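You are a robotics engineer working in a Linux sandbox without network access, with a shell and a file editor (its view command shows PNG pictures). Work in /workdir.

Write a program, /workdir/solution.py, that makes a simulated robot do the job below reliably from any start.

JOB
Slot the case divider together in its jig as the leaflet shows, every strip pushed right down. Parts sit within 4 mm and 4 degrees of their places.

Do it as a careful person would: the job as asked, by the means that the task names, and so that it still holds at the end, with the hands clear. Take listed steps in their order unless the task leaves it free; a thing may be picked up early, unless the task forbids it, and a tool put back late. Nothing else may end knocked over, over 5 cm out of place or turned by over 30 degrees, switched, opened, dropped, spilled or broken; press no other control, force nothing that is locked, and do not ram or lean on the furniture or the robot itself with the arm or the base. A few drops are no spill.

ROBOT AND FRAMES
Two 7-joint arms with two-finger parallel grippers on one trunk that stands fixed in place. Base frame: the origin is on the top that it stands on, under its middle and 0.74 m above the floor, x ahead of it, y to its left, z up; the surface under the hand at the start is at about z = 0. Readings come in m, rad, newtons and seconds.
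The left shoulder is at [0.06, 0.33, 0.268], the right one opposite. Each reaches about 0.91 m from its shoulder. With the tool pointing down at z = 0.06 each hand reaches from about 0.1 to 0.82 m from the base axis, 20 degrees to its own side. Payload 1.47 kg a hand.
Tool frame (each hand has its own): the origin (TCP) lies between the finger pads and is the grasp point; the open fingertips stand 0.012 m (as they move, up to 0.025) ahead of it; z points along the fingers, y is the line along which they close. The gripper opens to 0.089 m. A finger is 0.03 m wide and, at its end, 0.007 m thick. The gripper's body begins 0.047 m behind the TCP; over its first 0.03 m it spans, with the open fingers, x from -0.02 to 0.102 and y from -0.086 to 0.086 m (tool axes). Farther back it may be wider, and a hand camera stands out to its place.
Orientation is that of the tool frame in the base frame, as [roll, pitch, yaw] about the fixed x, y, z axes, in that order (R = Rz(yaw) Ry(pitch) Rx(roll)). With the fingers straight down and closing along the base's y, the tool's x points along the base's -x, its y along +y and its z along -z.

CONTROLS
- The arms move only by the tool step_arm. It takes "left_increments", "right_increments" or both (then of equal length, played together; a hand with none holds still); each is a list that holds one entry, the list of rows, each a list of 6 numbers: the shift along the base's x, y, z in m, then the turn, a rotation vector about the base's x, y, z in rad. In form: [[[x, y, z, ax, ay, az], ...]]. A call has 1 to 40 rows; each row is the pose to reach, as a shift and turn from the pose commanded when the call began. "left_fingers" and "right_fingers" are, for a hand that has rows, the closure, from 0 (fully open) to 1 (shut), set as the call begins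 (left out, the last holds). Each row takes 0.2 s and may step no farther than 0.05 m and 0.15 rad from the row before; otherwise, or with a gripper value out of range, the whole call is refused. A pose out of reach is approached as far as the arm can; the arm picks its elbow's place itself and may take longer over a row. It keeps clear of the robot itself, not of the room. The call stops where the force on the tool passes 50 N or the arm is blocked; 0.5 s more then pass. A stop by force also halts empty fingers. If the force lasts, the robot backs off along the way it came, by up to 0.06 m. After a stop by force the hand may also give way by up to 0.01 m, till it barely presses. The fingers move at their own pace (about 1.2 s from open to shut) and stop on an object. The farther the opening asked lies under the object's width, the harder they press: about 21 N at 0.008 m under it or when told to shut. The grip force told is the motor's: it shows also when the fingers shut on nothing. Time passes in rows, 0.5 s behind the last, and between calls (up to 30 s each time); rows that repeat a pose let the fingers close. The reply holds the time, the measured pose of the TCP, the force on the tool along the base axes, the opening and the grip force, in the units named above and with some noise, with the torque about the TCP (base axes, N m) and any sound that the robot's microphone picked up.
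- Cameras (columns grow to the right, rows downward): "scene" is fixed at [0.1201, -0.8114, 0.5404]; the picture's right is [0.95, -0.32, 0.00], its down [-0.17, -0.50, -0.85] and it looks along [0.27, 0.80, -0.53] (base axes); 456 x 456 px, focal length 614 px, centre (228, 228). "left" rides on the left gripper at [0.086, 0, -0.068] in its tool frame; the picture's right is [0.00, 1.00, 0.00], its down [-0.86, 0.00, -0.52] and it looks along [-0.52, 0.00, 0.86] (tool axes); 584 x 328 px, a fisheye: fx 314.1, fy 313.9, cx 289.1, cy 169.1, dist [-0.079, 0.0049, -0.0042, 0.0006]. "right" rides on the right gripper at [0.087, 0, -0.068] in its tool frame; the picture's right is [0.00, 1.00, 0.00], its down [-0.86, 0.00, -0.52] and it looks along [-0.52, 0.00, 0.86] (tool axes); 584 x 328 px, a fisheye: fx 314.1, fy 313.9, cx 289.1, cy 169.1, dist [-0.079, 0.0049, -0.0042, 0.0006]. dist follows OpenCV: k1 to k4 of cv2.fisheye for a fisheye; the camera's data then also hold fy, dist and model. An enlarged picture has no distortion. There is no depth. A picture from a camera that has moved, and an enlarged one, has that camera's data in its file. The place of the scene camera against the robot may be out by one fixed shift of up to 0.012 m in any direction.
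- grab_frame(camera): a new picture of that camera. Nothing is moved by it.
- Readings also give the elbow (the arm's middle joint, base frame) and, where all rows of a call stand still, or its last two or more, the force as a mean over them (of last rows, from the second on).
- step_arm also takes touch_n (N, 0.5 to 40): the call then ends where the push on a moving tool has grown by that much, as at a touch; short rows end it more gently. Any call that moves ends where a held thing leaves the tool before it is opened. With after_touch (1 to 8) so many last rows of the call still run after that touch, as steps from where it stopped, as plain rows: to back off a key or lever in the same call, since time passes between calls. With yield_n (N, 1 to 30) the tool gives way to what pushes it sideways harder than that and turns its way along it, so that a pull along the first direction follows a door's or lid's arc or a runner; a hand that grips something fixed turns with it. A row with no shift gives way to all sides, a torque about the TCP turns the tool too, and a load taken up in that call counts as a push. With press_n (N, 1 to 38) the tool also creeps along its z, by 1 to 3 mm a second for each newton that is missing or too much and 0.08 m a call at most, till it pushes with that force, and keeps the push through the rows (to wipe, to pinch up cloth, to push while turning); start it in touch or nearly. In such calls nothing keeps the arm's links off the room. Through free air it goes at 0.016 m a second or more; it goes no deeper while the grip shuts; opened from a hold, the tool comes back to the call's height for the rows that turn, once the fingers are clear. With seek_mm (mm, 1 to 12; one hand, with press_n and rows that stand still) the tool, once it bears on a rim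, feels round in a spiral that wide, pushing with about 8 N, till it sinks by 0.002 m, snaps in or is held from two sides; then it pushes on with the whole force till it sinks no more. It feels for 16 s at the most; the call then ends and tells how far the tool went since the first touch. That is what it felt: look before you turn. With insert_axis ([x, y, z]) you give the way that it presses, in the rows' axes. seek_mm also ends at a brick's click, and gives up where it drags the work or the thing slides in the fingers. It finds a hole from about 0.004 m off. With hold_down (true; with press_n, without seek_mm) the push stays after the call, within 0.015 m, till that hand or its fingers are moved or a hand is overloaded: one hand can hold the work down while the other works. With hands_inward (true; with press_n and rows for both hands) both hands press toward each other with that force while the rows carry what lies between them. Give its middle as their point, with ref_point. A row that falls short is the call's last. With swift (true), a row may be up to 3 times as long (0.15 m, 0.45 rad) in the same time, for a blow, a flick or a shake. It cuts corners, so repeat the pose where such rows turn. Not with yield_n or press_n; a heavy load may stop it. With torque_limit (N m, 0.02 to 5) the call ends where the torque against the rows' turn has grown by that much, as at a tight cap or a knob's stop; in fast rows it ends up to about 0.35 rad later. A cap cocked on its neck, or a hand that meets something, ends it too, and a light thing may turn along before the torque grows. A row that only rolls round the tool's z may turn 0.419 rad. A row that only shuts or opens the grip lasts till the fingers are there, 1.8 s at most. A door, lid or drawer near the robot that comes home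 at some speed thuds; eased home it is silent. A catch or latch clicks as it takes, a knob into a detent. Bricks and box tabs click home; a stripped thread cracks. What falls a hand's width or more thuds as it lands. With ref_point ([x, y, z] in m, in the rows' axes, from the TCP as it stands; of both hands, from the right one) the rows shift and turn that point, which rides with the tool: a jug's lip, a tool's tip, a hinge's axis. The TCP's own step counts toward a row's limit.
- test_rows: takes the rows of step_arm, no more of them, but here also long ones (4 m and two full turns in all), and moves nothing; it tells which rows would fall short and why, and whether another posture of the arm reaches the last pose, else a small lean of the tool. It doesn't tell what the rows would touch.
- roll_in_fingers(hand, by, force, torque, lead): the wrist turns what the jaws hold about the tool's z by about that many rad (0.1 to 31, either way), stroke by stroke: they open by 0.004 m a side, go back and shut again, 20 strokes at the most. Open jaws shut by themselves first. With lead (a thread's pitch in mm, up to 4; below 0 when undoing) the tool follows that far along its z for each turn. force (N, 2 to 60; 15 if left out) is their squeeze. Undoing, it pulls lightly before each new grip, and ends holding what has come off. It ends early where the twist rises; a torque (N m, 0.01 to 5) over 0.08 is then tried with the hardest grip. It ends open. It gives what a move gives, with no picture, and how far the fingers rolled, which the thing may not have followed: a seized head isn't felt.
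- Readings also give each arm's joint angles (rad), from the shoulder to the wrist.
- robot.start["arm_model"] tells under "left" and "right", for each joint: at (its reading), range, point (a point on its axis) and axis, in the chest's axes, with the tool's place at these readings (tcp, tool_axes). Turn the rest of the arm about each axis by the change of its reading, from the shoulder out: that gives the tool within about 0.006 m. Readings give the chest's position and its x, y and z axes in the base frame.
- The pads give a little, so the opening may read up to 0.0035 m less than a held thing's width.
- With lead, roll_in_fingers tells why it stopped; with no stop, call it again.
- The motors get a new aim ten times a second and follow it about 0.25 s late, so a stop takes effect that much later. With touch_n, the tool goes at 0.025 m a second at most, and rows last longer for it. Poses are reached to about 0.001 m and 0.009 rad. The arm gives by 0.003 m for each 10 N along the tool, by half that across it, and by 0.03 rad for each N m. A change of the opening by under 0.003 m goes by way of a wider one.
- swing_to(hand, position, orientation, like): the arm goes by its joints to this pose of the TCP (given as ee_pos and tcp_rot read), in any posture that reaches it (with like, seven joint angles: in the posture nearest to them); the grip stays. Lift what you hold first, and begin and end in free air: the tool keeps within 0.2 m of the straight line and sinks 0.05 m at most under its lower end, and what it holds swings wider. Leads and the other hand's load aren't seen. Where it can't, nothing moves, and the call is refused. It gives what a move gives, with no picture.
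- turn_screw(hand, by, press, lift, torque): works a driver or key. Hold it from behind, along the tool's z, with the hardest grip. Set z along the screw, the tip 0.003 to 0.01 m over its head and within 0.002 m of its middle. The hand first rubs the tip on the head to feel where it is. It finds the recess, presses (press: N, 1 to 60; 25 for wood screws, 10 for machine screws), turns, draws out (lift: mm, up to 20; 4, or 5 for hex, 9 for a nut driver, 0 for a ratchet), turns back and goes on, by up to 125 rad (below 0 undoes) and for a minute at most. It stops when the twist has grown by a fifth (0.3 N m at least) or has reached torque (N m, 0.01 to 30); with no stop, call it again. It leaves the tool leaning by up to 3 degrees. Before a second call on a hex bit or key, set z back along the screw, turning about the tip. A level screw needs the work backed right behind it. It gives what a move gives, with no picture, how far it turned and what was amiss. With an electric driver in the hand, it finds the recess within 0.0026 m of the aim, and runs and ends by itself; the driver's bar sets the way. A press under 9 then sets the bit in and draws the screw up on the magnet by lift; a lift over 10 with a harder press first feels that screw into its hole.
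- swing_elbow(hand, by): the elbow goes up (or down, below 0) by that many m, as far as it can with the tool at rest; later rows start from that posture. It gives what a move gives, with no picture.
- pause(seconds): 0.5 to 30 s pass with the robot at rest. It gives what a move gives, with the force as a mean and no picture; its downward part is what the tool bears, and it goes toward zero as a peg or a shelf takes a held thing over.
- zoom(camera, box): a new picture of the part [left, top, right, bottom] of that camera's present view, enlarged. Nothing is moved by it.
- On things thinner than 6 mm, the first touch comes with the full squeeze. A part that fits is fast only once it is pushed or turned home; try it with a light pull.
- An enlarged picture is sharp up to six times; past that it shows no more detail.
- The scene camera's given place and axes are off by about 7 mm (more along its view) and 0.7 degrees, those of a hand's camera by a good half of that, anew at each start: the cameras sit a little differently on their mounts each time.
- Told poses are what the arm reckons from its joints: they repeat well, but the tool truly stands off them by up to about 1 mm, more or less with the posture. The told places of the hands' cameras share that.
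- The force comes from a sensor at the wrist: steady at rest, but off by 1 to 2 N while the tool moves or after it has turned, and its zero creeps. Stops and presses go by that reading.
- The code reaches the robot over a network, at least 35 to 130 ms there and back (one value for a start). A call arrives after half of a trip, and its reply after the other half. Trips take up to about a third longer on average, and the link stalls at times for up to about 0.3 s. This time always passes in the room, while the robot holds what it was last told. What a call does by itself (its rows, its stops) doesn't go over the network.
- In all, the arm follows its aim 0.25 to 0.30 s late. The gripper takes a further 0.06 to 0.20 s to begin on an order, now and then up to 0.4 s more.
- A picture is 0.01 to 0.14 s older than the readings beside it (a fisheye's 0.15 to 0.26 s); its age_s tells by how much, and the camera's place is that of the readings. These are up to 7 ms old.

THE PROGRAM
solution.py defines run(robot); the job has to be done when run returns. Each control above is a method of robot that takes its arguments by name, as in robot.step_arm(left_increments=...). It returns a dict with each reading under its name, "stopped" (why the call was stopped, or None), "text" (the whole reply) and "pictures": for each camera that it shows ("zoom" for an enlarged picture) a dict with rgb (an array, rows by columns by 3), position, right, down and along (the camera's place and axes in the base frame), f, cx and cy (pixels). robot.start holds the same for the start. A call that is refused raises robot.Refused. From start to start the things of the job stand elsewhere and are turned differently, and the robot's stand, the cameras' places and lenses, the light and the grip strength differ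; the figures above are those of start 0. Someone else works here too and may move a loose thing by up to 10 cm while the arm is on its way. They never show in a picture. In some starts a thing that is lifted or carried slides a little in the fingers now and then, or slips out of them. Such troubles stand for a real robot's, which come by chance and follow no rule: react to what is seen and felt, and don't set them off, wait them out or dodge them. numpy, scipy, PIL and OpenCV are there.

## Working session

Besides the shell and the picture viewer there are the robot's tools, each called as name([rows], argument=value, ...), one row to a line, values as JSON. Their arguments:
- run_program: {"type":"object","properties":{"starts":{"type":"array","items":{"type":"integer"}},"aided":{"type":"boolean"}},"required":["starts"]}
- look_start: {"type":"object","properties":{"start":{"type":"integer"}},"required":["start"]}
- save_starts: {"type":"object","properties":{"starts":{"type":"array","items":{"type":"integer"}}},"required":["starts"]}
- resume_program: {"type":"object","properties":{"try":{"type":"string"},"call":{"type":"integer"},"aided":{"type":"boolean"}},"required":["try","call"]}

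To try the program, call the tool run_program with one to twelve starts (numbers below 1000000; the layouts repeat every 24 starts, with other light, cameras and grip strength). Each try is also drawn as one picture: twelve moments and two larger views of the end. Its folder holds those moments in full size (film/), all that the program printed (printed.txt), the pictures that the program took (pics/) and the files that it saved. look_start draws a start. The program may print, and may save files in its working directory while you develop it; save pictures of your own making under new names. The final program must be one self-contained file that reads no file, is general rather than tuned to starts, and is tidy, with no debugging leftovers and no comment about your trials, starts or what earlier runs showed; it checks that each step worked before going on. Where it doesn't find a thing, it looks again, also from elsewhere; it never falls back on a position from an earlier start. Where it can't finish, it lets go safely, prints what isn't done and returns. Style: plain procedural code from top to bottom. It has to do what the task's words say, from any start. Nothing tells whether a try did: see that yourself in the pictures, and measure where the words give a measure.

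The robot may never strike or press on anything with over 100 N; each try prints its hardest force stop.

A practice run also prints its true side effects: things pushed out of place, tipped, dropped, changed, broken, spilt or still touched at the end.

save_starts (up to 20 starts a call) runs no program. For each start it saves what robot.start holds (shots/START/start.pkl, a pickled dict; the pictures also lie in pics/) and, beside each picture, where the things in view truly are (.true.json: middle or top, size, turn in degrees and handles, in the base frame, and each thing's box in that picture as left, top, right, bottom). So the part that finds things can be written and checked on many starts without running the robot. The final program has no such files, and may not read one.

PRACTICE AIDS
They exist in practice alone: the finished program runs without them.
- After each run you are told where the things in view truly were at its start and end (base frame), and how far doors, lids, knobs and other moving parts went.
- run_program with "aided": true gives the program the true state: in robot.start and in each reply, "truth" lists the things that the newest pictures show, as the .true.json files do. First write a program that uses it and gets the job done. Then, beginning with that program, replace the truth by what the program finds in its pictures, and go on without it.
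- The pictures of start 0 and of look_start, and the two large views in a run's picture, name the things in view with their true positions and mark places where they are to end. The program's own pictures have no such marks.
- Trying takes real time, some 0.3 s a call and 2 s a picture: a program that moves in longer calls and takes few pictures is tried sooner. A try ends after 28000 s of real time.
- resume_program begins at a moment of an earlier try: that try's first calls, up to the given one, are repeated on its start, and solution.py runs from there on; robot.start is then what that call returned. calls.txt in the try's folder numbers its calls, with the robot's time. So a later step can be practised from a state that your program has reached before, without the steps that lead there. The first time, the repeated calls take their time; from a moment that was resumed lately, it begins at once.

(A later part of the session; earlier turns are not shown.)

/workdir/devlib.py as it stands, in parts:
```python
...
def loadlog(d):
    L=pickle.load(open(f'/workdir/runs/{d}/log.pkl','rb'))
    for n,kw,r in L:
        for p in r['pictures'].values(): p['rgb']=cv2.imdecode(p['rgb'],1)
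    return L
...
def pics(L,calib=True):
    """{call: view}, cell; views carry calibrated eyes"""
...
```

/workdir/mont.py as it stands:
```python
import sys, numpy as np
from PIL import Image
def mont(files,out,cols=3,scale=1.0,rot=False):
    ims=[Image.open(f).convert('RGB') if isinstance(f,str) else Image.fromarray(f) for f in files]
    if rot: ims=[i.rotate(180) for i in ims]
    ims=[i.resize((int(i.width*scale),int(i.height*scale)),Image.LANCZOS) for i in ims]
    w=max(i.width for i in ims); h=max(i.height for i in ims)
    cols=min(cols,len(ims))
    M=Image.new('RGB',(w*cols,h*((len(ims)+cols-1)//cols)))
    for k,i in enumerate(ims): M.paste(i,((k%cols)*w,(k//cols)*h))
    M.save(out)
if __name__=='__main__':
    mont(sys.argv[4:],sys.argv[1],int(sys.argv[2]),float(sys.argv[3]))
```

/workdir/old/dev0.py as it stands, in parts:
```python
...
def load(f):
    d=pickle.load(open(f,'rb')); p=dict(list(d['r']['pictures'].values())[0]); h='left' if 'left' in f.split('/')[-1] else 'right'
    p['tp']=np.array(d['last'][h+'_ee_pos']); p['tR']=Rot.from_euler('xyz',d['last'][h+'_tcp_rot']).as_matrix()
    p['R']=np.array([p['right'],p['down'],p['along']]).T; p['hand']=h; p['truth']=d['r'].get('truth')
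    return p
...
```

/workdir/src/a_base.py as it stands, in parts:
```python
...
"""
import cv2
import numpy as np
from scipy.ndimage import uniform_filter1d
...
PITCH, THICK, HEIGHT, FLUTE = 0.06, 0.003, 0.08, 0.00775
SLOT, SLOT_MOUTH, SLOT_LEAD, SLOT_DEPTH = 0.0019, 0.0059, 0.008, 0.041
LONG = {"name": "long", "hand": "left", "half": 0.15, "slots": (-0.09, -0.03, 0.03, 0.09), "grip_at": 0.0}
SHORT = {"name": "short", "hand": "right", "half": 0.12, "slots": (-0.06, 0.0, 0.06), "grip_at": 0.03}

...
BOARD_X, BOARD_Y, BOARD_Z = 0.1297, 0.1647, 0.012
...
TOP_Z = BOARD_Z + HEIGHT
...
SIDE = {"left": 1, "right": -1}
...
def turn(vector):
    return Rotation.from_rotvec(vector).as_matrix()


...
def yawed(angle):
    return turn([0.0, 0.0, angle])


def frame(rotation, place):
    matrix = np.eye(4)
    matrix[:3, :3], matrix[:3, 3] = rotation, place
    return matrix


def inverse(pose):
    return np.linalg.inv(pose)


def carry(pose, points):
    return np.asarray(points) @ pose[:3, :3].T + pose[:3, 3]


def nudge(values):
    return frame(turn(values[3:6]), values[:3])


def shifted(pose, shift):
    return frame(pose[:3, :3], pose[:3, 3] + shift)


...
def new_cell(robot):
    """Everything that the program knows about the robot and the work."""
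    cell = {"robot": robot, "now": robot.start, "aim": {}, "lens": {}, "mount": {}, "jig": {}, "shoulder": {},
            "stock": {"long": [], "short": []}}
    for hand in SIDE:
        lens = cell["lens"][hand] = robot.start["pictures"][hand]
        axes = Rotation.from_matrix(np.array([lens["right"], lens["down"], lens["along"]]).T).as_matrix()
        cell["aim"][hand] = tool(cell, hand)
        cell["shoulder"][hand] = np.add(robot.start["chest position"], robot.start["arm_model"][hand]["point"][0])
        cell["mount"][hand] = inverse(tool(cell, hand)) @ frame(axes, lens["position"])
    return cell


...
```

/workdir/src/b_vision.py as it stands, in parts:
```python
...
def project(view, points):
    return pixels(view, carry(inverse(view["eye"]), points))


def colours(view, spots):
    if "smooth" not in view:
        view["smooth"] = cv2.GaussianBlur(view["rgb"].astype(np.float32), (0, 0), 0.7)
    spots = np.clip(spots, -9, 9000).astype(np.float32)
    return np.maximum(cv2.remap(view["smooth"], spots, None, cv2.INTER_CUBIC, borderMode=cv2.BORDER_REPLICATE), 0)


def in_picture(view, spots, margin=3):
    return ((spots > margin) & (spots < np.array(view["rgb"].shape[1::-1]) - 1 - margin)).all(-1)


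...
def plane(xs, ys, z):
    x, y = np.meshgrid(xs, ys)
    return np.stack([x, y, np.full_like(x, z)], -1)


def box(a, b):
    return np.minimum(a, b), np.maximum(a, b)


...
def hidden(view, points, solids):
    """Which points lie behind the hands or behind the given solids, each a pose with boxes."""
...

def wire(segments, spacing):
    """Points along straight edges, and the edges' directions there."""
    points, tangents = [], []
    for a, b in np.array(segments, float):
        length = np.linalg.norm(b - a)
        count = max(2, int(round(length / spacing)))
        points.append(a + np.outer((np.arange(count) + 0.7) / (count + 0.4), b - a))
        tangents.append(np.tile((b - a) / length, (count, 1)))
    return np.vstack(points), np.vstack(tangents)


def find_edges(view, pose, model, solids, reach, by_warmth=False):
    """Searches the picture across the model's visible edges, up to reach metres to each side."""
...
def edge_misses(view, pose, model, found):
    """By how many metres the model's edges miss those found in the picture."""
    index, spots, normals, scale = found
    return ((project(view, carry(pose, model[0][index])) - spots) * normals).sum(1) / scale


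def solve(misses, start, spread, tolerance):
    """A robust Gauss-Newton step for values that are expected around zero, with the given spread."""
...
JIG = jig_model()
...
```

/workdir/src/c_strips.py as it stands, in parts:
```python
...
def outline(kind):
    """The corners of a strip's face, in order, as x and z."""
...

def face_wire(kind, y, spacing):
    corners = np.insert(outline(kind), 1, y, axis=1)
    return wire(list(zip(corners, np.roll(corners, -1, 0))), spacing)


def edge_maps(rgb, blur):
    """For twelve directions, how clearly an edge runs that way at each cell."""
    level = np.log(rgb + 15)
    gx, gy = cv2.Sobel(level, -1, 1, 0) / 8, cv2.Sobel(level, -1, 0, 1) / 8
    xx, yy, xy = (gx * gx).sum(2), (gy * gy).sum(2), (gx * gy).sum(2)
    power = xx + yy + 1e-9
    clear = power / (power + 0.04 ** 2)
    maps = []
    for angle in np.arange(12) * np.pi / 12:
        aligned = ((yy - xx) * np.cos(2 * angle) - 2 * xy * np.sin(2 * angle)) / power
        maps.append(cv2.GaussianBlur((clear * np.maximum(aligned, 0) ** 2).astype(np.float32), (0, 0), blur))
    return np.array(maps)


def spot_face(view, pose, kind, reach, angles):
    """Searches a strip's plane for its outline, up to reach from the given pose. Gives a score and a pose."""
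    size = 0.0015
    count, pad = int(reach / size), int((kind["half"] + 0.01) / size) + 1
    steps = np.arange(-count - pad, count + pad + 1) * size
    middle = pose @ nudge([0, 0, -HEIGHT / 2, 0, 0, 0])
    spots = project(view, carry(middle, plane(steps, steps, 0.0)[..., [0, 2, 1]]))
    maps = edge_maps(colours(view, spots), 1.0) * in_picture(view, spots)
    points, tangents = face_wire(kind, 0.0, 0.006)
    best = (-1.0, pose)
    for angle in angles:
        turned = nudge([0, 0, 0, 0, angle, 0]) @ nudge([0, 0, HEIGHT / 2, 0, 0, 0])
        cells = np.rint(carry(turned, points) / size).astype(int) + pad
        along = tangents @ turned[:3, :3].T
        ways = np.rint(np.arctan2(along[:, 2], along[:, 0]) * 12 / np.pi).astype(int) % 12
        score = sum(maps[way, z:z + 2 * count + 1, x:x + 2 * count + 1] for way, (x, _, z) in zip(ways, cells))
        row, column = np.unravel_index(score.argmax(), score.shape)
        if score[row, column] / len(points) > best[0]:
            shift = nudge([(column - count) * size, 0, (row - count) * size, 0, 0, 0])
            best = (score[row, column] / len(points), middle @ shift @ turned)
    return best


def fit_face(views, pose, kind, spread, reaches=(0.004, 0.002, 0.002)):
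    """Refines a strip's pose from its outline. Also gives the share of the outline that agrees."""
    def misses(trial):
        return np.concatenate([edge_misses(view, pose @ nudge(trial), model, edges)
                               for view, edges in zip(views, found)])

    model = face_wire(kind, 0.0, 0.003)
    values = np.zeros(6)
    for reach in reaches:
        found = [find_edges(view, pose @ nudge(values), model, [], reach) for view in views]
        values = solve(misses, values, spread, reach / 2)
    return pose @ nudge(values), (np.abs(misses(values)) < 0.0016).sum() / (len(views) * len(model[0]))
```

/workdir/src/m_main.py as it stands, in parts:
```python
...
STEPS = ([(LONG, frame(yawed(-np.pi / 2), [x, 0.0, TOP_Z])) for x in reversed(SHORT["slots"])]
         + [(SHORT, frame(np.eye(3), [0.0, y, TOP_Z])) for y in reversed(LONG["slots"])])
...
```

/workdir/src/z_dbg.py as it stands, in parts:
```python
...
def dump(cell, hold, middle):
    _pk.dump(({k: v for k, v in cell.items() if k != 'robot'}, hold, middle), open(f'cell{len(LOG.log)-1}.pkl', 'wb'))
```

View /workdir/t1.png

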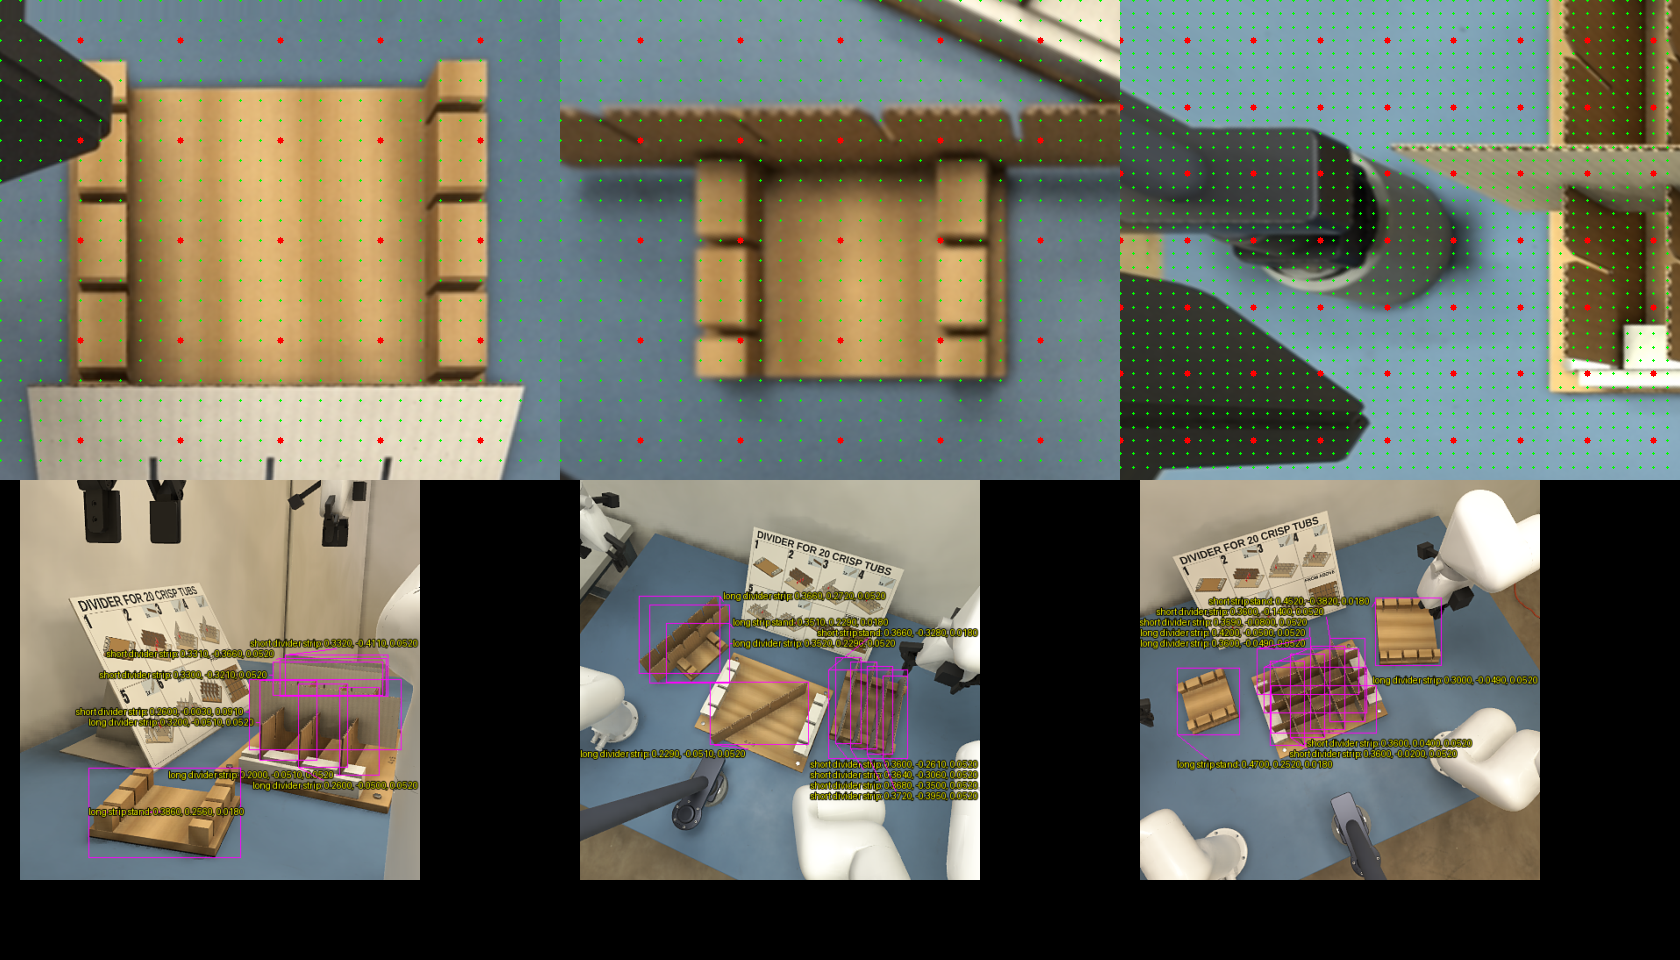

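```bash
cd /workdir && python3 - <<'E'
s=open('src/c_strips.py').read()
a=s.index('def face_wire'); b=s.index('def edge_maps')
s=s[:a]+'''def face_wire(kind, spacing):
    corners = np.insert(outline(kind), 1, 0.0, axis=1)[::1 if kind is LONG else -1]
    return wire(list(zip(corners, np.roll(corners, -1, 0))), spacing)


def silhouette(view, pose, model):
    """A strip's outline, with each point moved to the face that bounds the strip in this view."""
    points, tangents = model
    sight = carry(inverse(pose), view["eye"][:3, 3]) - points
    outward = np.cross(tangents, [0.0, 1.0, 0.0])
    return points - np.outer(np.sign(sight[:, 1] * (sight * outward).sum(1)), [0.0, THICK / 2, 0.0]), tangents


'''+s[b:]
s=s.replace('face_wire(kind, 0.0, 0.006)','face_wire(kind, 0.006)')
a=s.index('def fit_face')
s=s[:a]+'''def fit_face(views, pose, kind, spread, solids=()):
    """Refines a strip's pose from its outline. Also gives the share of the outline that agrees."""
    def misses(trial):
        return np.concatenate([edge_misses(view, pose @ nudge(trial), model, edges)
                               for view, model, edges in zip(views, models, found)])

    models = [silhouette(view, pose, face_wire(kind, 0.003)) for view in views]
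    values = np.zeros(6)
    for reach in (0.004, 0.003, 0.002, 0.002):
        found = [find_edges(view, pose @ nudge(values), model, list(solids), reach)
                 for view, model in zip(views, models)]
        values = solve(misses, values, spread, reach / 3)
    return pose @ nudge(values), (np.abs(misses(values)) < 0.0012).sum() / (len(views) * len(models[0][0]))


# ---------------------------------------------------------------- a strip that lies anyhow

def support(view, points, tangents):
    """How clearly the picture shows an edge running that way at each point, and how much each point counts."""
    if "edges" not in view:
        view["edges"] = edge_maps(cv2.GaussianBlur(view["rgb"].astype(np.float32), (0, 0), 0.8), 1.2)
    spots = project(view, points)
    along = project(view, points + 1e-3 * tangents) - spots
    ways = np.rint(np.arctan2(along[..., 1], along[..., 0]) * 12 / np.pi).astype(int) % 12
    inside = in_picture(view, spots)
    cells = np.rint(spots * inside[..., None]).astype(int)
    return view["edges"][ways, cells[..., 1], cells[..., 0]] * inside, np.minimum(np.linalg.norm(along, axis=-1), 3)


def mean_support(views, points, tangents):
    values, weights = np.array([support(view, points, tangents) for view in views]).swapaxes(0, 1)
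    return (values * weights).sum((0, -1)) / weights.sum((0, -1))


def sight_fans(view):
    """For each straight line in an enlarged picture, the directions from the camera to its two ends."""
    detector = cv2.createLineSegmentDetector(0, 0.6, 0.6, 1.2)
    level = np.uint8(255 * np.sqrt(view["rgb"] / 255))
    lines = [detector.detect(np.ascontiguousarray(level[..., channel]))[0] for channel in (0, 2)]
    ends = np.vstack([np.zeros((0, 2, 2))] + [found.reshape(-1, 2, 2) for found in lines if found is not None])
    ends = ends[np.linalg.norm(ends[:, 1] - ends[:, 0], axis=1) > 28]
    flat = (ends - [view["cx"] - 0.5, view["cy"] - 0.5]) / view["f"]
    return np.insert(flat, 2, 1.0, axis=2) @ view["eye"][:3, :3].T


def unit(vectors):
    return vectors / (np.linalg.norm(vectors, axis=-1, keepdims=True) + 1e-12)


def space_lines(views, middle, solids):
    """Straight edges in space that the views agree on and that belong to nothing known, as middles and directions."""
    fans, pieces = [sight_fans(view) for view in views], []
    for first, second in combinations(range(len(views)), 2):
        eye, other_eye = views[first]["eye"][:3, 3], views[second]["eye"][:3, 3]
        own, normals = (unit(np.cross(fans[k][:, 0], fans[k][:, 1])) for k in (first, second))
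        i, j = np.nonzero(np.abs(own @ normals.T) < 0.985)
        depths = (normals[j] @ (other_eye - eye))[:, None] / np.einsum("nek,nk->ne", fans[first][i], normals[j])
        ends = eye + fans[first][i] * depths[..., None]
        seen, edges = unit(ends - other_eye), unit(fans[second][j])
        way = edges[:, 1] - edges[:, 0]
        shares = np.einsum("nek,nk->ne", seen - edges[:, :1], way) / (way ** 2).sum(1)[:, None]
        overlap = np.ptp(np.clip(shares, 0, 1), axis=1) > 0.4 * np.minimum(np.ptp(shares, axis=1), 1)
        near = (np.linalg.norm(ends - middle, axis=2) < 0.3) & (ends[..., 2] > -0.004) & (ends[..., 2] < 0.25)
        pieces.append(ends[overlap & near.all(1)])
    ends = np.vstack(pieces)
    points = ends[:, :1] + np.linspace(0, 1, 12)[:, None] * (ends[:, 1:] - ends[:, :1])
    ways, lengths = unit(ends[:, 1] - ends[:, 0]), np.linalg.norm(ends[:, 1] - ends[:, 0], axis=1)
    scores = mean_support(views, points, ways[:, None]) * np.minimum(lengths / 0.1, 1) ** 0.2
    scores *= (clearance(points[:, ::3], solids) > 0.002).mean(1) > 0.2
    lines = []
    while len(lines) < 120 and scores.max(initial=0) > 0.2:
        point, way = ends[scores.argmax()].mean(0), ways[scores.argmax()]
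        lines.append((point, way))
        scores[np.linalg.norm(np.cross(ends - point, way), axis=2).max(1) < 0.004] = 0
    return lines


def poses_on_line(views, point, way, kind):
    """The best poses of a strip that has one long edge on the given line, with their scores."""
    across = unit(np.cross(way, [0.001, 0.0, 1.0]))
    sides = np.array([turn(way * angle) @ across for angle in np.radians(np.arange(0, 360, 1.2))])
    far = point + HEIGHT * sides[:, None] + np.linspace(-0.08, 0.08, 17)[:, None] * way
    rolls = mean_support(views, far, way) * (far[:, 8, 2] > -0.003)
    (points, tangents), poses = face_wire(kind, 0.014), []
    shifts = np.arange(0.02 - kind["half"], kind["half"] - 0.02, 0.002)
    for _ in range(3):
        side = sides[rolls.argmax()]
        rolls[sides @ side > 0.99] = 0
        for up, top in ((-side, point), (side, point + HEIGHT * side)):
            pose = frame(np.c_[way, np.cross(up, way), up], top)
            scores = mean_support(views, carry(pose, points) + shifts[:, None, None] * way, tangents @ pose[:3, :3].T)
            poses.append((scores.max(), shifted(pose, shifts[scores.argmax()] * way)))
    return poses


def face_points(kind, spacing):
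    xs = np.linspace(-kind["half"], kind["half"], int(2 * kind["half"] / spacing) + 1)
    return plane(xs, np.linspace(-HEIGHT, 0, int(HEIGHT / spacing) + 1), 0.0)[..., [0, 2, 1]].reshape(-1, 3)


def visible_support(views, pose, kind, solids):
    """The support of those parts of a strip's outline that nothing known hides."""
    total, weight = 0.0, 0.0
    for view in views:
        points, tangents = silhouette(view, pose, face_wire(kind, 0.004))
        values, weights = support(view, carry(pose, points), tangents @ pose[:3, :3].T)
        shown = ~hidden(view, carry(pose, points), solids)
        total, weight = total + (values * weights * shown).sum(), weight + (weights * (0.25 + 0.75 * shown)).sum()
    return total / weight


def spot_loose(views, middle, kind, solids):
    """The pose of a strip that is none of the known things, from several views, and its score."""
    def possible(pose):
        points = carry(pose, face_points(kind, 0.016))
        return points[:, 2].min() > -0.005 and (clearance(points, solids) < 0.0005).mean() < 0.3

    guesses = [guess for line in space_lines(views, middle, solids) for guess in poses_on_line(views, *line, kind)]
    guesses = [pose for _, pose in sorted(guesses, key=lambda guess: -guess[0]) if possible(pose)]
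    best = (0.0, None)
    for pose in guesses[:20]:
        pose, _ = fit_face(views, pose, kind, [0.01] * 3 + [0.1] * 3, solids)
        score = visible_support(views, pose, kind, solids) * possible(pose)
        ALL.append((score, pose))  #DBG
        if score > best[0]:
            best = (score, pose)
    return best
ALL = []  #DBG
'''
open('src/c_strips.py','w').write(s)
s=open('src/a_base.py').read()
s=s.replace('import cv2\n','from itertools import combinations, product\n\nimport cv2\n')
s=s.replace('''0.03, 0.09), "grip_at": 0.0}''','''0.03, 0.09), "grip_at": 0.0,
        "count": 3, "stand": 0.08}''').replace('''"grip_at": 0.03}''','''"grip_at": 0.03,
         "count": 4, "stand": 0.11}
STAND_PITCH, STAND_BAR, STAND_Z = 0.045, (0.006, 0.031), 0.036''')
s=s.replace('"stock": {"long"','"placed": [], "stand": {}, "stock": {"long"')
open('src/a_base.py','w').write(s)
s=open('src/b_vision.py').read()
s=s.replace('''def wire(segments''','''def clearance(points, solids):
    """How far each point lies outside the nearest of the solids; below zero inside one."""
    least = np.full(np.shape(points)[:-1], 1.0)
    for pose, boxes in solids:
        local = carry(inverse(pose), points)[..., None, :]
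        least = np.minimum(least, np.maximum(boxes[:, 0] - local, local - boxes[:, 1]).max(-1).min(-1))
    return least


def wire(segments''')
open('src/b_vision.py','w').write(s)
E
cat > src/d_room.py <<'E'


# ---------------------------------------------------------------- what is known to stand on the table

def strip_solid(pose, kind):
    return pose, np.array([box([-kind["half"], -THICK / 2, -HEIGHT], [kind["half"], THICK / 2, 0.0])])


def stand_solid(strip, kind, place):
    """The stand in which an upright strip has the given place, counted from the jig's side."""
    length, width = kind["stand"], kind["count"] * STAND_PITCH / 2
    aside = SIDE[kind["hand"]] * np.sign(strip[1, 1]) * (width - (place + 0.5) * STAND_PITCH)
    bars = [box([side * (length - STAND_BAR[0]), -width, 0.0], [side * (length - STAND_BAR[1]), width, STAND_Z])
            for side in (1, -1)]
    return (strip @ frame(np.eye(3), [0.0, aside, -TOP_Z]),
            np.array(bars + [box([-length, -width, 0.0], [length, width, BOARD_Z])]))


def known_solids(cell, hand):
    strips = [(cell["jig"][hand] @ spot, kind) for kind, spot in cell["placed"]]
    strips += [(pose, kind) for kind in (LONG, SHORT) for pose in cell["stock"][kind["name"]]]
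    return [(cell["jig"][hand], JIG["boxes"]), *cell["stand"].values()] + [strip_solid(*strip) for strip in strips]
E
cat > t3.py <<'E'
from devlib import *
import re
def case(d):
    L=loadlog(d); P,_=pics(L,False)
    cell,hold,mid=pickle.load(open(sorted(glob.glob(f'runs/{d}/cell*.pkl'))[0],'rb'))
    kind=LONG if hold['kind']['name']=='long' else SHORT
    V=[P[k] for k in list(P)[-5:]]; h=V[0]['hand']
    for v in V: v['eye']=v['tool']@cell['mount'][h]
    n=open(f'runs/{d}/log.txt').read().count('PRESS')
    cell['placed']=STEPS[:n]; cell['stand']={}
    for t in V[2]['truth']:
        for k in (LONG,SHORT):
            if t['name']==k['name']+' strip stand':
                cell['stand'][k['name']]=stand_solid(frame(yawed(np.radians(t['yaw']+90)),[*t['centre'][:2],TOP_Z]),k,k['count']/2-0.5)
    return V,cell,kind,mid,h
def draw(v,pose,kind,col=(255,0,0),im=None):
    im=v['rgb'].copy() if im is None else im
    p=project(v,carry(pose,np.insert(outline(kind),1,0.0,axis=1)))
    cv2.polylines(im,[np.int32(p*16)],True,col,1,cv2.LINE_AA,4); return im
if __name__=='__main__':
  out=[]
  for d in sys.argv[1:]:
    V,cell,kind,mid,h=case(d); ALL.clear()
    t0=time.time(); S=known_solids(cell,h); sc,pose=spot_loose(V,mid,kind,S)
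    c=carry(pose,[0,0,-0.04]); T=min([t for t in V[2]['truth'] if t['name']==kind['name']+' divider strip'],key=lambda t:np.linalg.norm(t['centre']-c))
    other=max([s for s,p in ALL if not (np.linalg.norm(p[:3,3]-pose[:3,3])<0.004)]+[0])
    print(d,kind['name'],'t %.1f'%(time.time()-t0),'score %.2f next %.2f'%(sc,other),'hits',sum(np.linalg.norm(p[:3,3]-pose[:3,3])<0.004 for s,p in ALL),'err',((c-T['centre'])*1000).round(1),'tilt',T['tilt'],np.degrees(np.arccos(pose[2,2])).round(1))
    out.append(draw(V[3],pose,kind)); pickle.dump(pose,open(f'runs/{d}/pose.pkl','wb'))
  mont(out,'t1.png',4,0.75)
E
python3 t3.py 011_start{3,10,14,16,17,18,19,20,21,22,23}
```

```text
011_start3 short t 8.0 score 0.77 next 0.57 hits 6 err [0.3 0.9 1.1] tilt 54 51.8
011_start10 short t 8.0 score 0.70 next 0.45 hits 2 err [-0.3 -0.3 -0.3] tilt 90 92.5
011_start14 short t 8.4 score 0.40 next 0.40 hits 1 err [204.    2.9 -47.6] tilt 0 151.5
011_start16 long t 9.5 score 0.55 next 0.44 hits 3 err [0.1 1.1 1.7] tilt 0 0.3
011_start17 long t 9.3 score 0.76 next 0.55 hits 6 err [-0.8 -0.5  0.7] tilt 45 43.3
011_start18 short t 8.0 score 0.50 next 0.46 hits 1 err [212.1   4.8 -51.4] tilt 0 171.8
011_start19 short t 8.0 score 0.81 next 0.55 hits 4 err [-0.8  0.5  0.9] tilt 90 89.3
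011_start20 short t 7.8 score 0.52 next 0.45 hits 1 err [-1.7  0.   1.1] tilt 0 0.3
011_start21 long t 9.3 score 0.35 next 0.34 hits 1 err [-54.4 -90.4   0.9] tilt 0 15.4
011_start22 long t 9.5 score 0.56 next 0.41 hits 5 err [ 0.2 -1.4  0.5] tilt 0 0.1
011_start23 short t 7.7 score 0.56 next 0.47 hits 2 err [-0.7  0.3 -0.7] tilt 0 0.7
```

```bash
cd /workdir && python3 - <<'E'
s=open('src/c_strips.py').read()
a=s.index('def edge_maps'); b=s.index('def spot_face')
s=s[:a]+'''def edge_maps(rgb, blur):
    """For twelve directions, how clearly an edge runs that way at each cell."""
    level = np.log(rgb + 15)
    x, y = np.meshgrid(np.arange(-7, 8), np.arange(-7, 8))
    maps = []
    for angle in np.arange(12) * np.pi / 12:
        cos, sin = np.cos(angle), np.sin(angle)
        streak = np.exp(-((x * cos + y * sin) / 4.5) ** 2 - ((y * cos - x * sin) / 0.8) ** 2)
        smooth = cv2.filter2D(level, -1, streak / streak.sum())
        gx, gy = cv2.Sobel(smooth, -1, 1, 0) / 8, cv2.Sobel(smooth, -1, 0, 1) / 8
        across, along = ((gy * cos - gx * sin) ** 2).sum(2), ((gx * cos + gy * sin) ** 2).sum(2)
        clear = across / (cv2.dilate(across, np.ones((3, 3))) + 8 * along + 0.03 ** 2)
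        maps.append(cv2.GaussianBlur(np.sqrt(clear).astype(np.float32) ** 1.5, (0, 0), blur))
    return np.array(maps)


'''+s[b:]
s=s.replace('edge_maps(cv2.GaussianBlur(view["rgb"].astype(np.float32), (0, 0), 0.8), 1.2)','edge_maps(view["rgb"].astype(np.float32), 1.2)')
s=s.replace('''    detector = cv2.createLineSegmentDetector(0, 0.6, 0.6, 1.2)
''','').replace('''    lines = [detector.detect(np.ascontiguousarray(level[..., channel]))[0] for channel in (0, 2)]
''','''    lines = [cv2.createLineSegmentDetector(0, scale, 0.7, 1.2).detect(np.ascontiguousarray(level[..., channel]))[0]
             for channel, scale in ((0, 0.6), (0, 0.28), (2, 0.35))]
''')
a=s.index('def visible_support'); b=s.index('def spot_loose')
s=s[:a]+'''def likeness(views, pose, kind, solids):
    """How clearly a strip's outline shows, less the clutter on its face, where nothing known hides them."""
    xs = np.arange(0.015 - kind["half"], kind["half"], 0.03)
    face = carry(pose, plane(xs, np.linspace(0.012 - HEIGHT, -0.012, 15), 0.0)[..., [0, 2, 1]].reshape(-1, 3))
    total, weight = 0.0, 0.0
    for view in views:
        points, tangents = silhouette(view, pose, face_wire(kind, 0.004))
        values, weights = support(view, carry(pose, points), tangents @ pose[:3, :3].T)
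        shown = ~hidden(view, carry(pose, points), solids)
        weights *= 0.2 + abs(unit(view["eye"][:3, 3] - pose[:3, 3]) @ pose[:3, 1])
        level = np.log(colours(view, project(view, face[None]))[0] + 15)[~hidden(view, face, solids)]
        clutter = np.minimum(np.abs(level - np.median(level, 0)).max(1), 0.4).mean() if len(level) else 0.0
        total += ((values - clutter) * weights * shown).sum()
        weight += (weights * (0.25 + 0.75 * shown)).sum()
    return total / weight


'''+s[b:]
s=s.replace('visible_support(views','likeness(views')
open('src/c_strips.py','w').write(s)
E
python3 t3.py 011_start{3,10,14,16,17,18,19,20,21,22,23}
```

```text
011_start3 short t 12.6 score 0.18 next 0.18 hits 2 err [204.1  74.8  22.8] tilt 54 173.5
011_start10 short t 11.6 score 0.36 next 0.24 hits 2 err [-0.3 -0.3 -0.3] tilt 90 92.5
011_start14 short t 13.1 score 0.26 next 0.26 hits 1 err [ 54.6 -83.6  26.2] tilt 0 3.9
011_start16 long t 14.5 score 0.37 next 0.31 hits 13 err [0.1 1.2 1.7] tilt 0 0.2
011_start17 long t 12.8 score 0.51 next 0.40 hits 7 err [-0.9 -0.6  0.5] tilt 45 43.3
011_start18 short t 11.5 score 0.35 next 0.23 hits 1 err [-0.9  0.4  0.7] tilt 0 0.4
011_start19 short t 11.6 score 0.43 next 0.20 hits 1 err [-0.8  0.5  0.9] tilt 90 89.3
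011_start20 short t 10.6 score 0.22 next 0.19 hits 3 err [-39.   32.  -38.2] tilt 0 5.7
011_start21 long t 12.0 score 0.37 next 0.30 hits 1 err [-0.6  0.1 -1.3] tilt 0 0.1
011_start22 long t 12.9 score 0.42 next 0.33 hits 10 err [ 0.2 -1.3  0.5] tilt 0 0.2
011_start23 short t 10.6 score 0.39 next 0.34 hits 3 err [-0.8  0.6 -0.4] tilt 0 0.6
```

```bash
cd /workdir && cat > t4.py <<'E'
from t3 import *
out=[]
for d,k in (('011_start3',3),('011_start14',0),('011_start20',4)):
    V,cell,kind,mid,h=case(d); v=V[k]
    im=v['rgb'].copy()
    f=sight_fans(v); p=project(v,v['eye'][:3,3]+f)
    for a,b in p: cv2.line(im,tuple(np.int32(a)),tuple(np.int32(b)),(255,0,0),1)
    m=edge_maps(v['rgb'].astype(np.float32),1.2).max(0)
    out+=[im,np.repeat(np.uint8(np.clip(m*400,0,255))[...,None],3,2)]
mont(out[::2]+out[1::2],'t1.png',3,1.0)
E
python3 t4.py
```

```text
(no output)
```

View /workdir/t1.png

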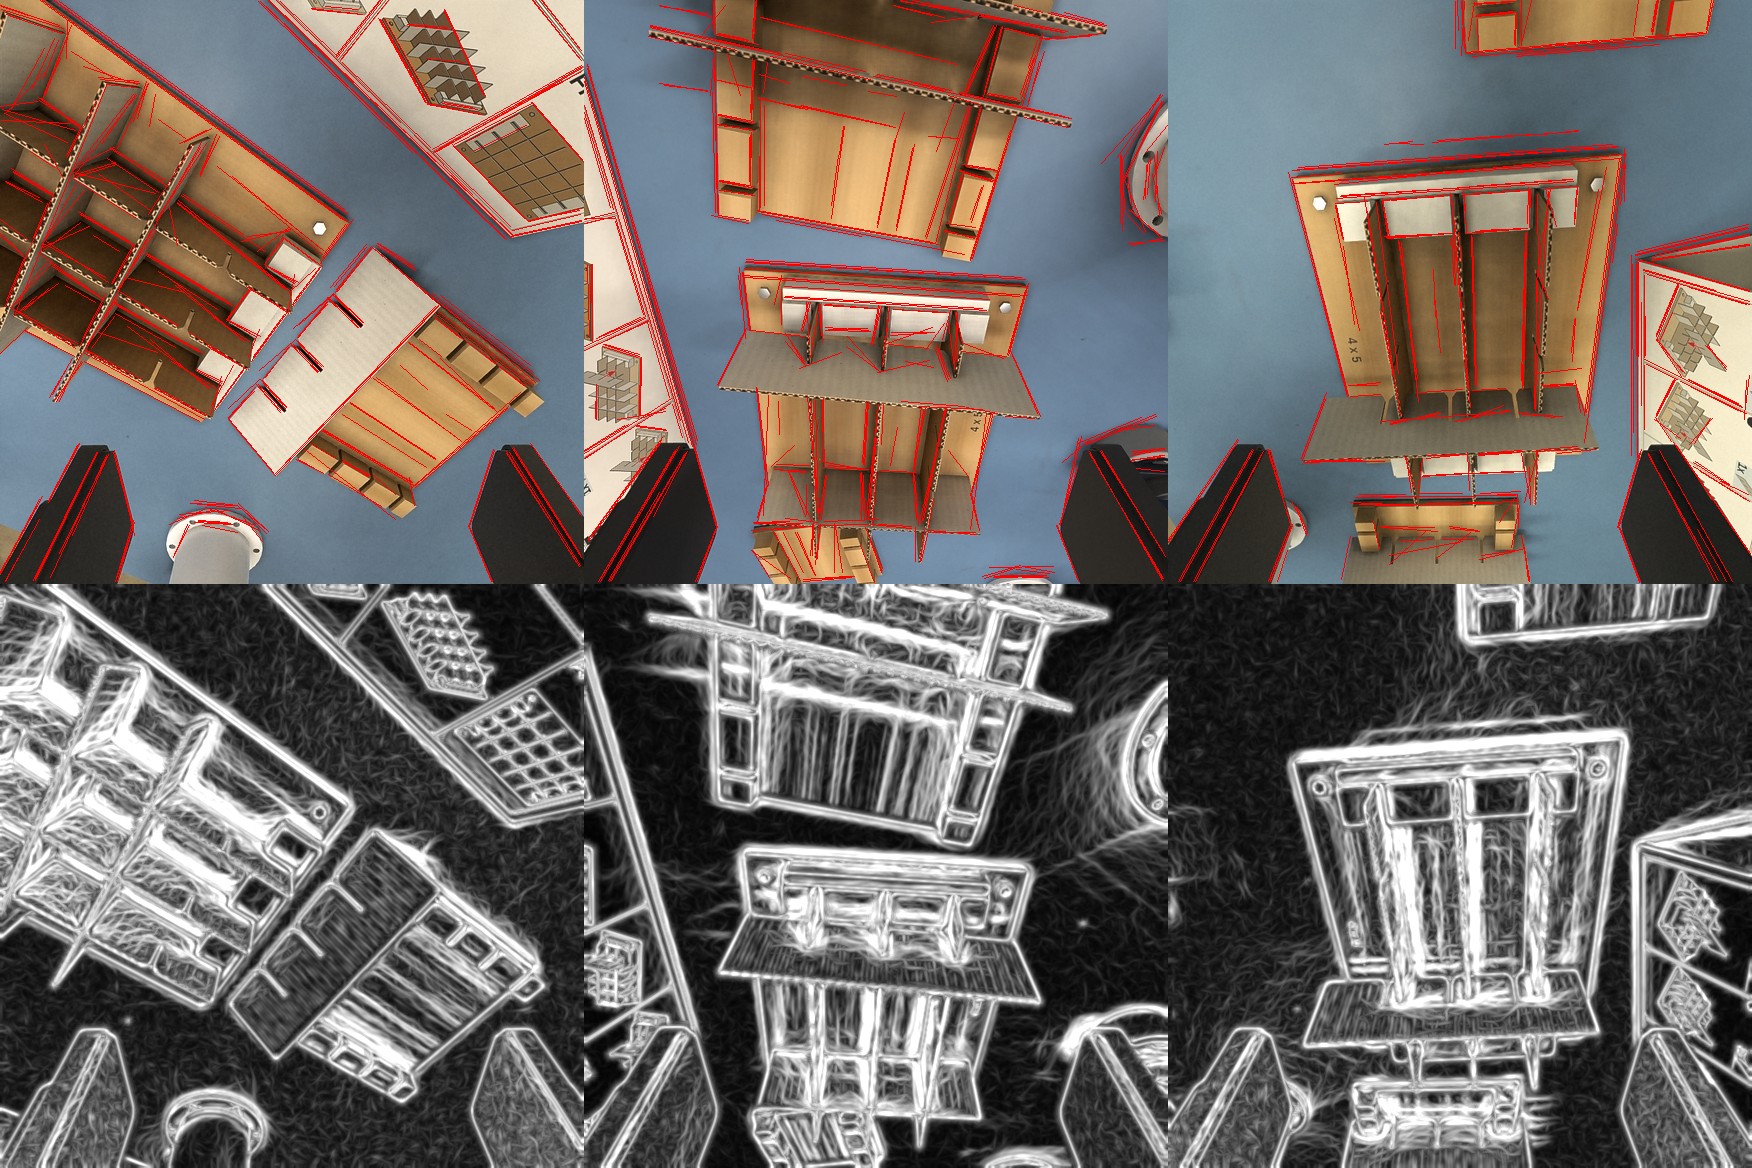

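```bash
cd /workdir && python3 - <<'E'
s=open('src/c_strips.py').read()
a=s.index('def edge_maps'); b=s.index('def spot_face')
s=s[:a]+'''def edge_maps(rgb, blur):
    """For twelve directions, how clearly a sharp edge runs that way at each cell. Soft shading does not count."""
    level = np.log(rgb + 15)
    x, y = np.meshgrid(np.arange(-7, 8), np.arange(-7, 8))
    maps = []
    for angle in np.arange(12) * np.pi / 12:
        cos, sin = float(np.cos(angle)), float(np.sin(angle))
        streak = np.exp(-((x * cos + y * sin) / 4.5) ** 2 - ((y * cos - x * sin) / 0.8) ** 2)
        smooth = cv2.filter2D(level, -1, streak / streak.sum())
        gx, gy = cv2.Sobel(smooth, -1, 1, 0) / 8, cv2.Sobel(smooth, -1, 0, 1) / 8
        across, along = gy * cos - gx * sin, gx * cos + gy * sin
        sharp = np.maximum((across * (across - 1.2 * cv2.GaussianBlur(across, (0, 0), 3))).sum(2), 0)
        clear = sharp / (sharp + 5 * (along ** 2).sum(2) + 0.03 ** 2)
        maps.append(cv2.GaussianBlur(clear, (0, 0), blur))
    return np.array(maps)


'''+s[b:]
open('src/c_strips.py','w').write(s)
E
(python3 t3.py 011_start{3,10,14,16,17} & python3 t3.py 011_start{18,19,20,21,22,23}; wait)
```

```text
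011_start3 short t 11.7 score 0.67 next 0.48 hits 12 err [0.3 0.8 1.1] tilt 54 51.9
011_start10 short t 10.6 score 0.57 next 0.33 hits 4 err [-0.3 -0.3 -0.1] tilt 90 92.3
011_start14 short t 12.4 score 0.51 next 0.40 hits 4 err [0.1 0.1 0.5] tilt 0 0.4
011_start16 long t 13.5 score 0.54 next 0.39 hits 10 err [0.1 1.1 1.6] tilt 0 0.3
011_start17 long t 12.8 score 0.64 next 0.45 hits 9 err [-0.8 -0.6  0.5] tilt 45 43.3
011_start18 short t 12.3 score 0.49 next 0.39 hits 3 err [-0.9  0.4  0.7] tilt 0 0.4
011_start19 short t 10.9 score 0.63 next 0.28 hits 2 err [-0.8  0.5  0.9] tilt 90 89.3
011_start20 short t 11.3 score 0.50 next 0.38 hits 5 err [-1.7  0.   1.1] tilt 0 0.3
011_start21 long t 12.8 score 0.50 next 0.37 hits 10 err [-0.6  0.2 -1.7] tilt 0 0.5
011_start22 long t 12.8 score 0.53 next 0.41 hits 7 err [ 0.2 -1.3  0.5] tilt 0 0.1
011_start23 short t 10.7 score 0.53 next 0.43 hits 6 err [-0.8  0.6 -0.3] tilt 0 0.5
```

```bash
cd /workdir && cat > t5.py <<'E'
import devlib
from t3 import *
def variant(name):
    def sil(view,pose,model):
        points,tangents=model
        sight=carry(inverse(pose),view["eye"][:3,3])-points
        out=(unit(sight)*np.cross(tangents,[0.,1,0])).sum(1)
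        near=points+np.outer(np.sign(sight[:,1]),[0,THICK/2,0])
        s=points-np.outer(np.sign(sight[:,1]*out),[0,THICK/2,0])
        if name=='sil': return s,tangents
        if name=='mid': return points,tangents
        if name=='near': return near,tangents
        if name=='half': return (near+s)/2,tangents
        if name=='far': return near[out<0.15],tangents[out<0.15]
    return sil
for k in (LONG,SHORT):
    p,t=face_wire(k,0.01); o=np.cross(t,[0.,1,0]); print(k['name'],o[p[:,0].argmax()])
for d in sys.argv[1:]:
    V,cell,kind,mid,h=case(d); S=known_solids(cell,h); pose=pickle.load(open(f'runs/{d}/pose.pkl','rb'))
    c=carry(pose,[0,0,-0.04]); T=min([t for t in V[2]['truth'] if t['name']==kind['name']+' divider strip'],key=lambda t:np.linalg.norm(t['centre']-c))
    r=[]
    for n in ('sil','mid','near','half','far'):
        devlib.silhouette=variant(n)
        p,_=fit_face(V,pose,kind,[0.01]*3+[0.1]*3,S)
        z=carry(p,list(product([-kind['half'],kind['half']],[-0.0015,0.0015],[0,-0.08])))[:,2]
        r.append('%s %5.1f %5.1f |%4.1f'%(n,(z.min()-T['foot_top_z'][0])*1000,(z.max()-T['foot_top_z'][1])*1000,1000*np.linalg.norm((carry(p,[0,0,-.04])-T['centre'])[:2])))
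    print(d[-7:],'%3d'%T['tilt'],'  '.join(r))
E
python3 t5.py 011_start{3,10,17,19,14,16,18,20,21,22,23}
```

```text
long [ 1. -0.  0.]
short [ 1. -0.  0.]
_start3  54 sil  -0.2   2.5 | 0.9  mid   1.4   1.6 | 1.0  near   0.2   0.3 | 0.4  half  -0.1   1.4 | 0.6  far   0.2   0.7 | 0.4
start10  90 sil  -1.7   2.1 | 0.4  mid   0.3   1.7 | 0.3  near  -1.2   0.2 | 0.3  half  -1.2   1.0 | 0.3  far  -1.3   0.0 | 0.5
start17  45 sil  -0.8   0.8 | 1.0  mid   0.7   0.3 | 1.1  near  -0.4  -0.7 | 0.6  half  -0.5   0.0 | 0.7  far  -0.6   0.1 | 0.8
start19  90 sil   0.7   2.1 | 1.0  mid   2.0   2.5 | 1.0  near   0.5   1.0 | 1.0  half   0.8   1.6 | 1.0  far   1.0   1.2 | 1.2
start14   0 sil   0.1   1.0 | 0.2  mid   0.9   1.5 | 1.0  near   1.9   2.8 | 0.4  half   1.1   1.5 | 0.2  far   1.0   1.3 | 0.3
start16   0 sil   0.9   2.5 | 1.1  mid   0.0   0.1 | 0.8  near   2.3   3.2 | 0.7  half   1.4   2.0 | 0.6  far   1.8   3.2 | 0.8
start18   0 sil   0.6   0.8 | 0.9  mid  -0.4   0.3 | 0.8  near   1.8   2.0 | 0.8  half   0.9   1.0 | 0.8  far   0.9   1.0 | 0.8
start20   0 sil   0.5   1.7 | 1.7  mid   1.2   2.2 | 1.9  near   2.6   3.3 | 1.3  half   1.4   2.3 | 1.5  far   1.3   2.0 | 1.6
start21   0 sil  -1.3  -0.9 | 0.6  mid  -0.5   0.1 | 0.6  near   2.2   2.4 | 0.8  half   0.1   0.1 | 0.8  far  -0.3  -0.0 | 0.9
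start22   0 sil   0.2   0.9 | 1.4  mid  -0.8   1.0 | 1.7  near   3.5   5.4 | 0.4  half   0.9   2.3 | 1.4  far   0.4   1.9 | 0.6
start23   0 sil  -0.6  -0.3 | 1.0  mid   1.2   1.8 | 1.5  near   2.6   3.8 | 0.7  half   0.7   1.2 | 0.7  far  -1.0  -0.3 | 0.8
```

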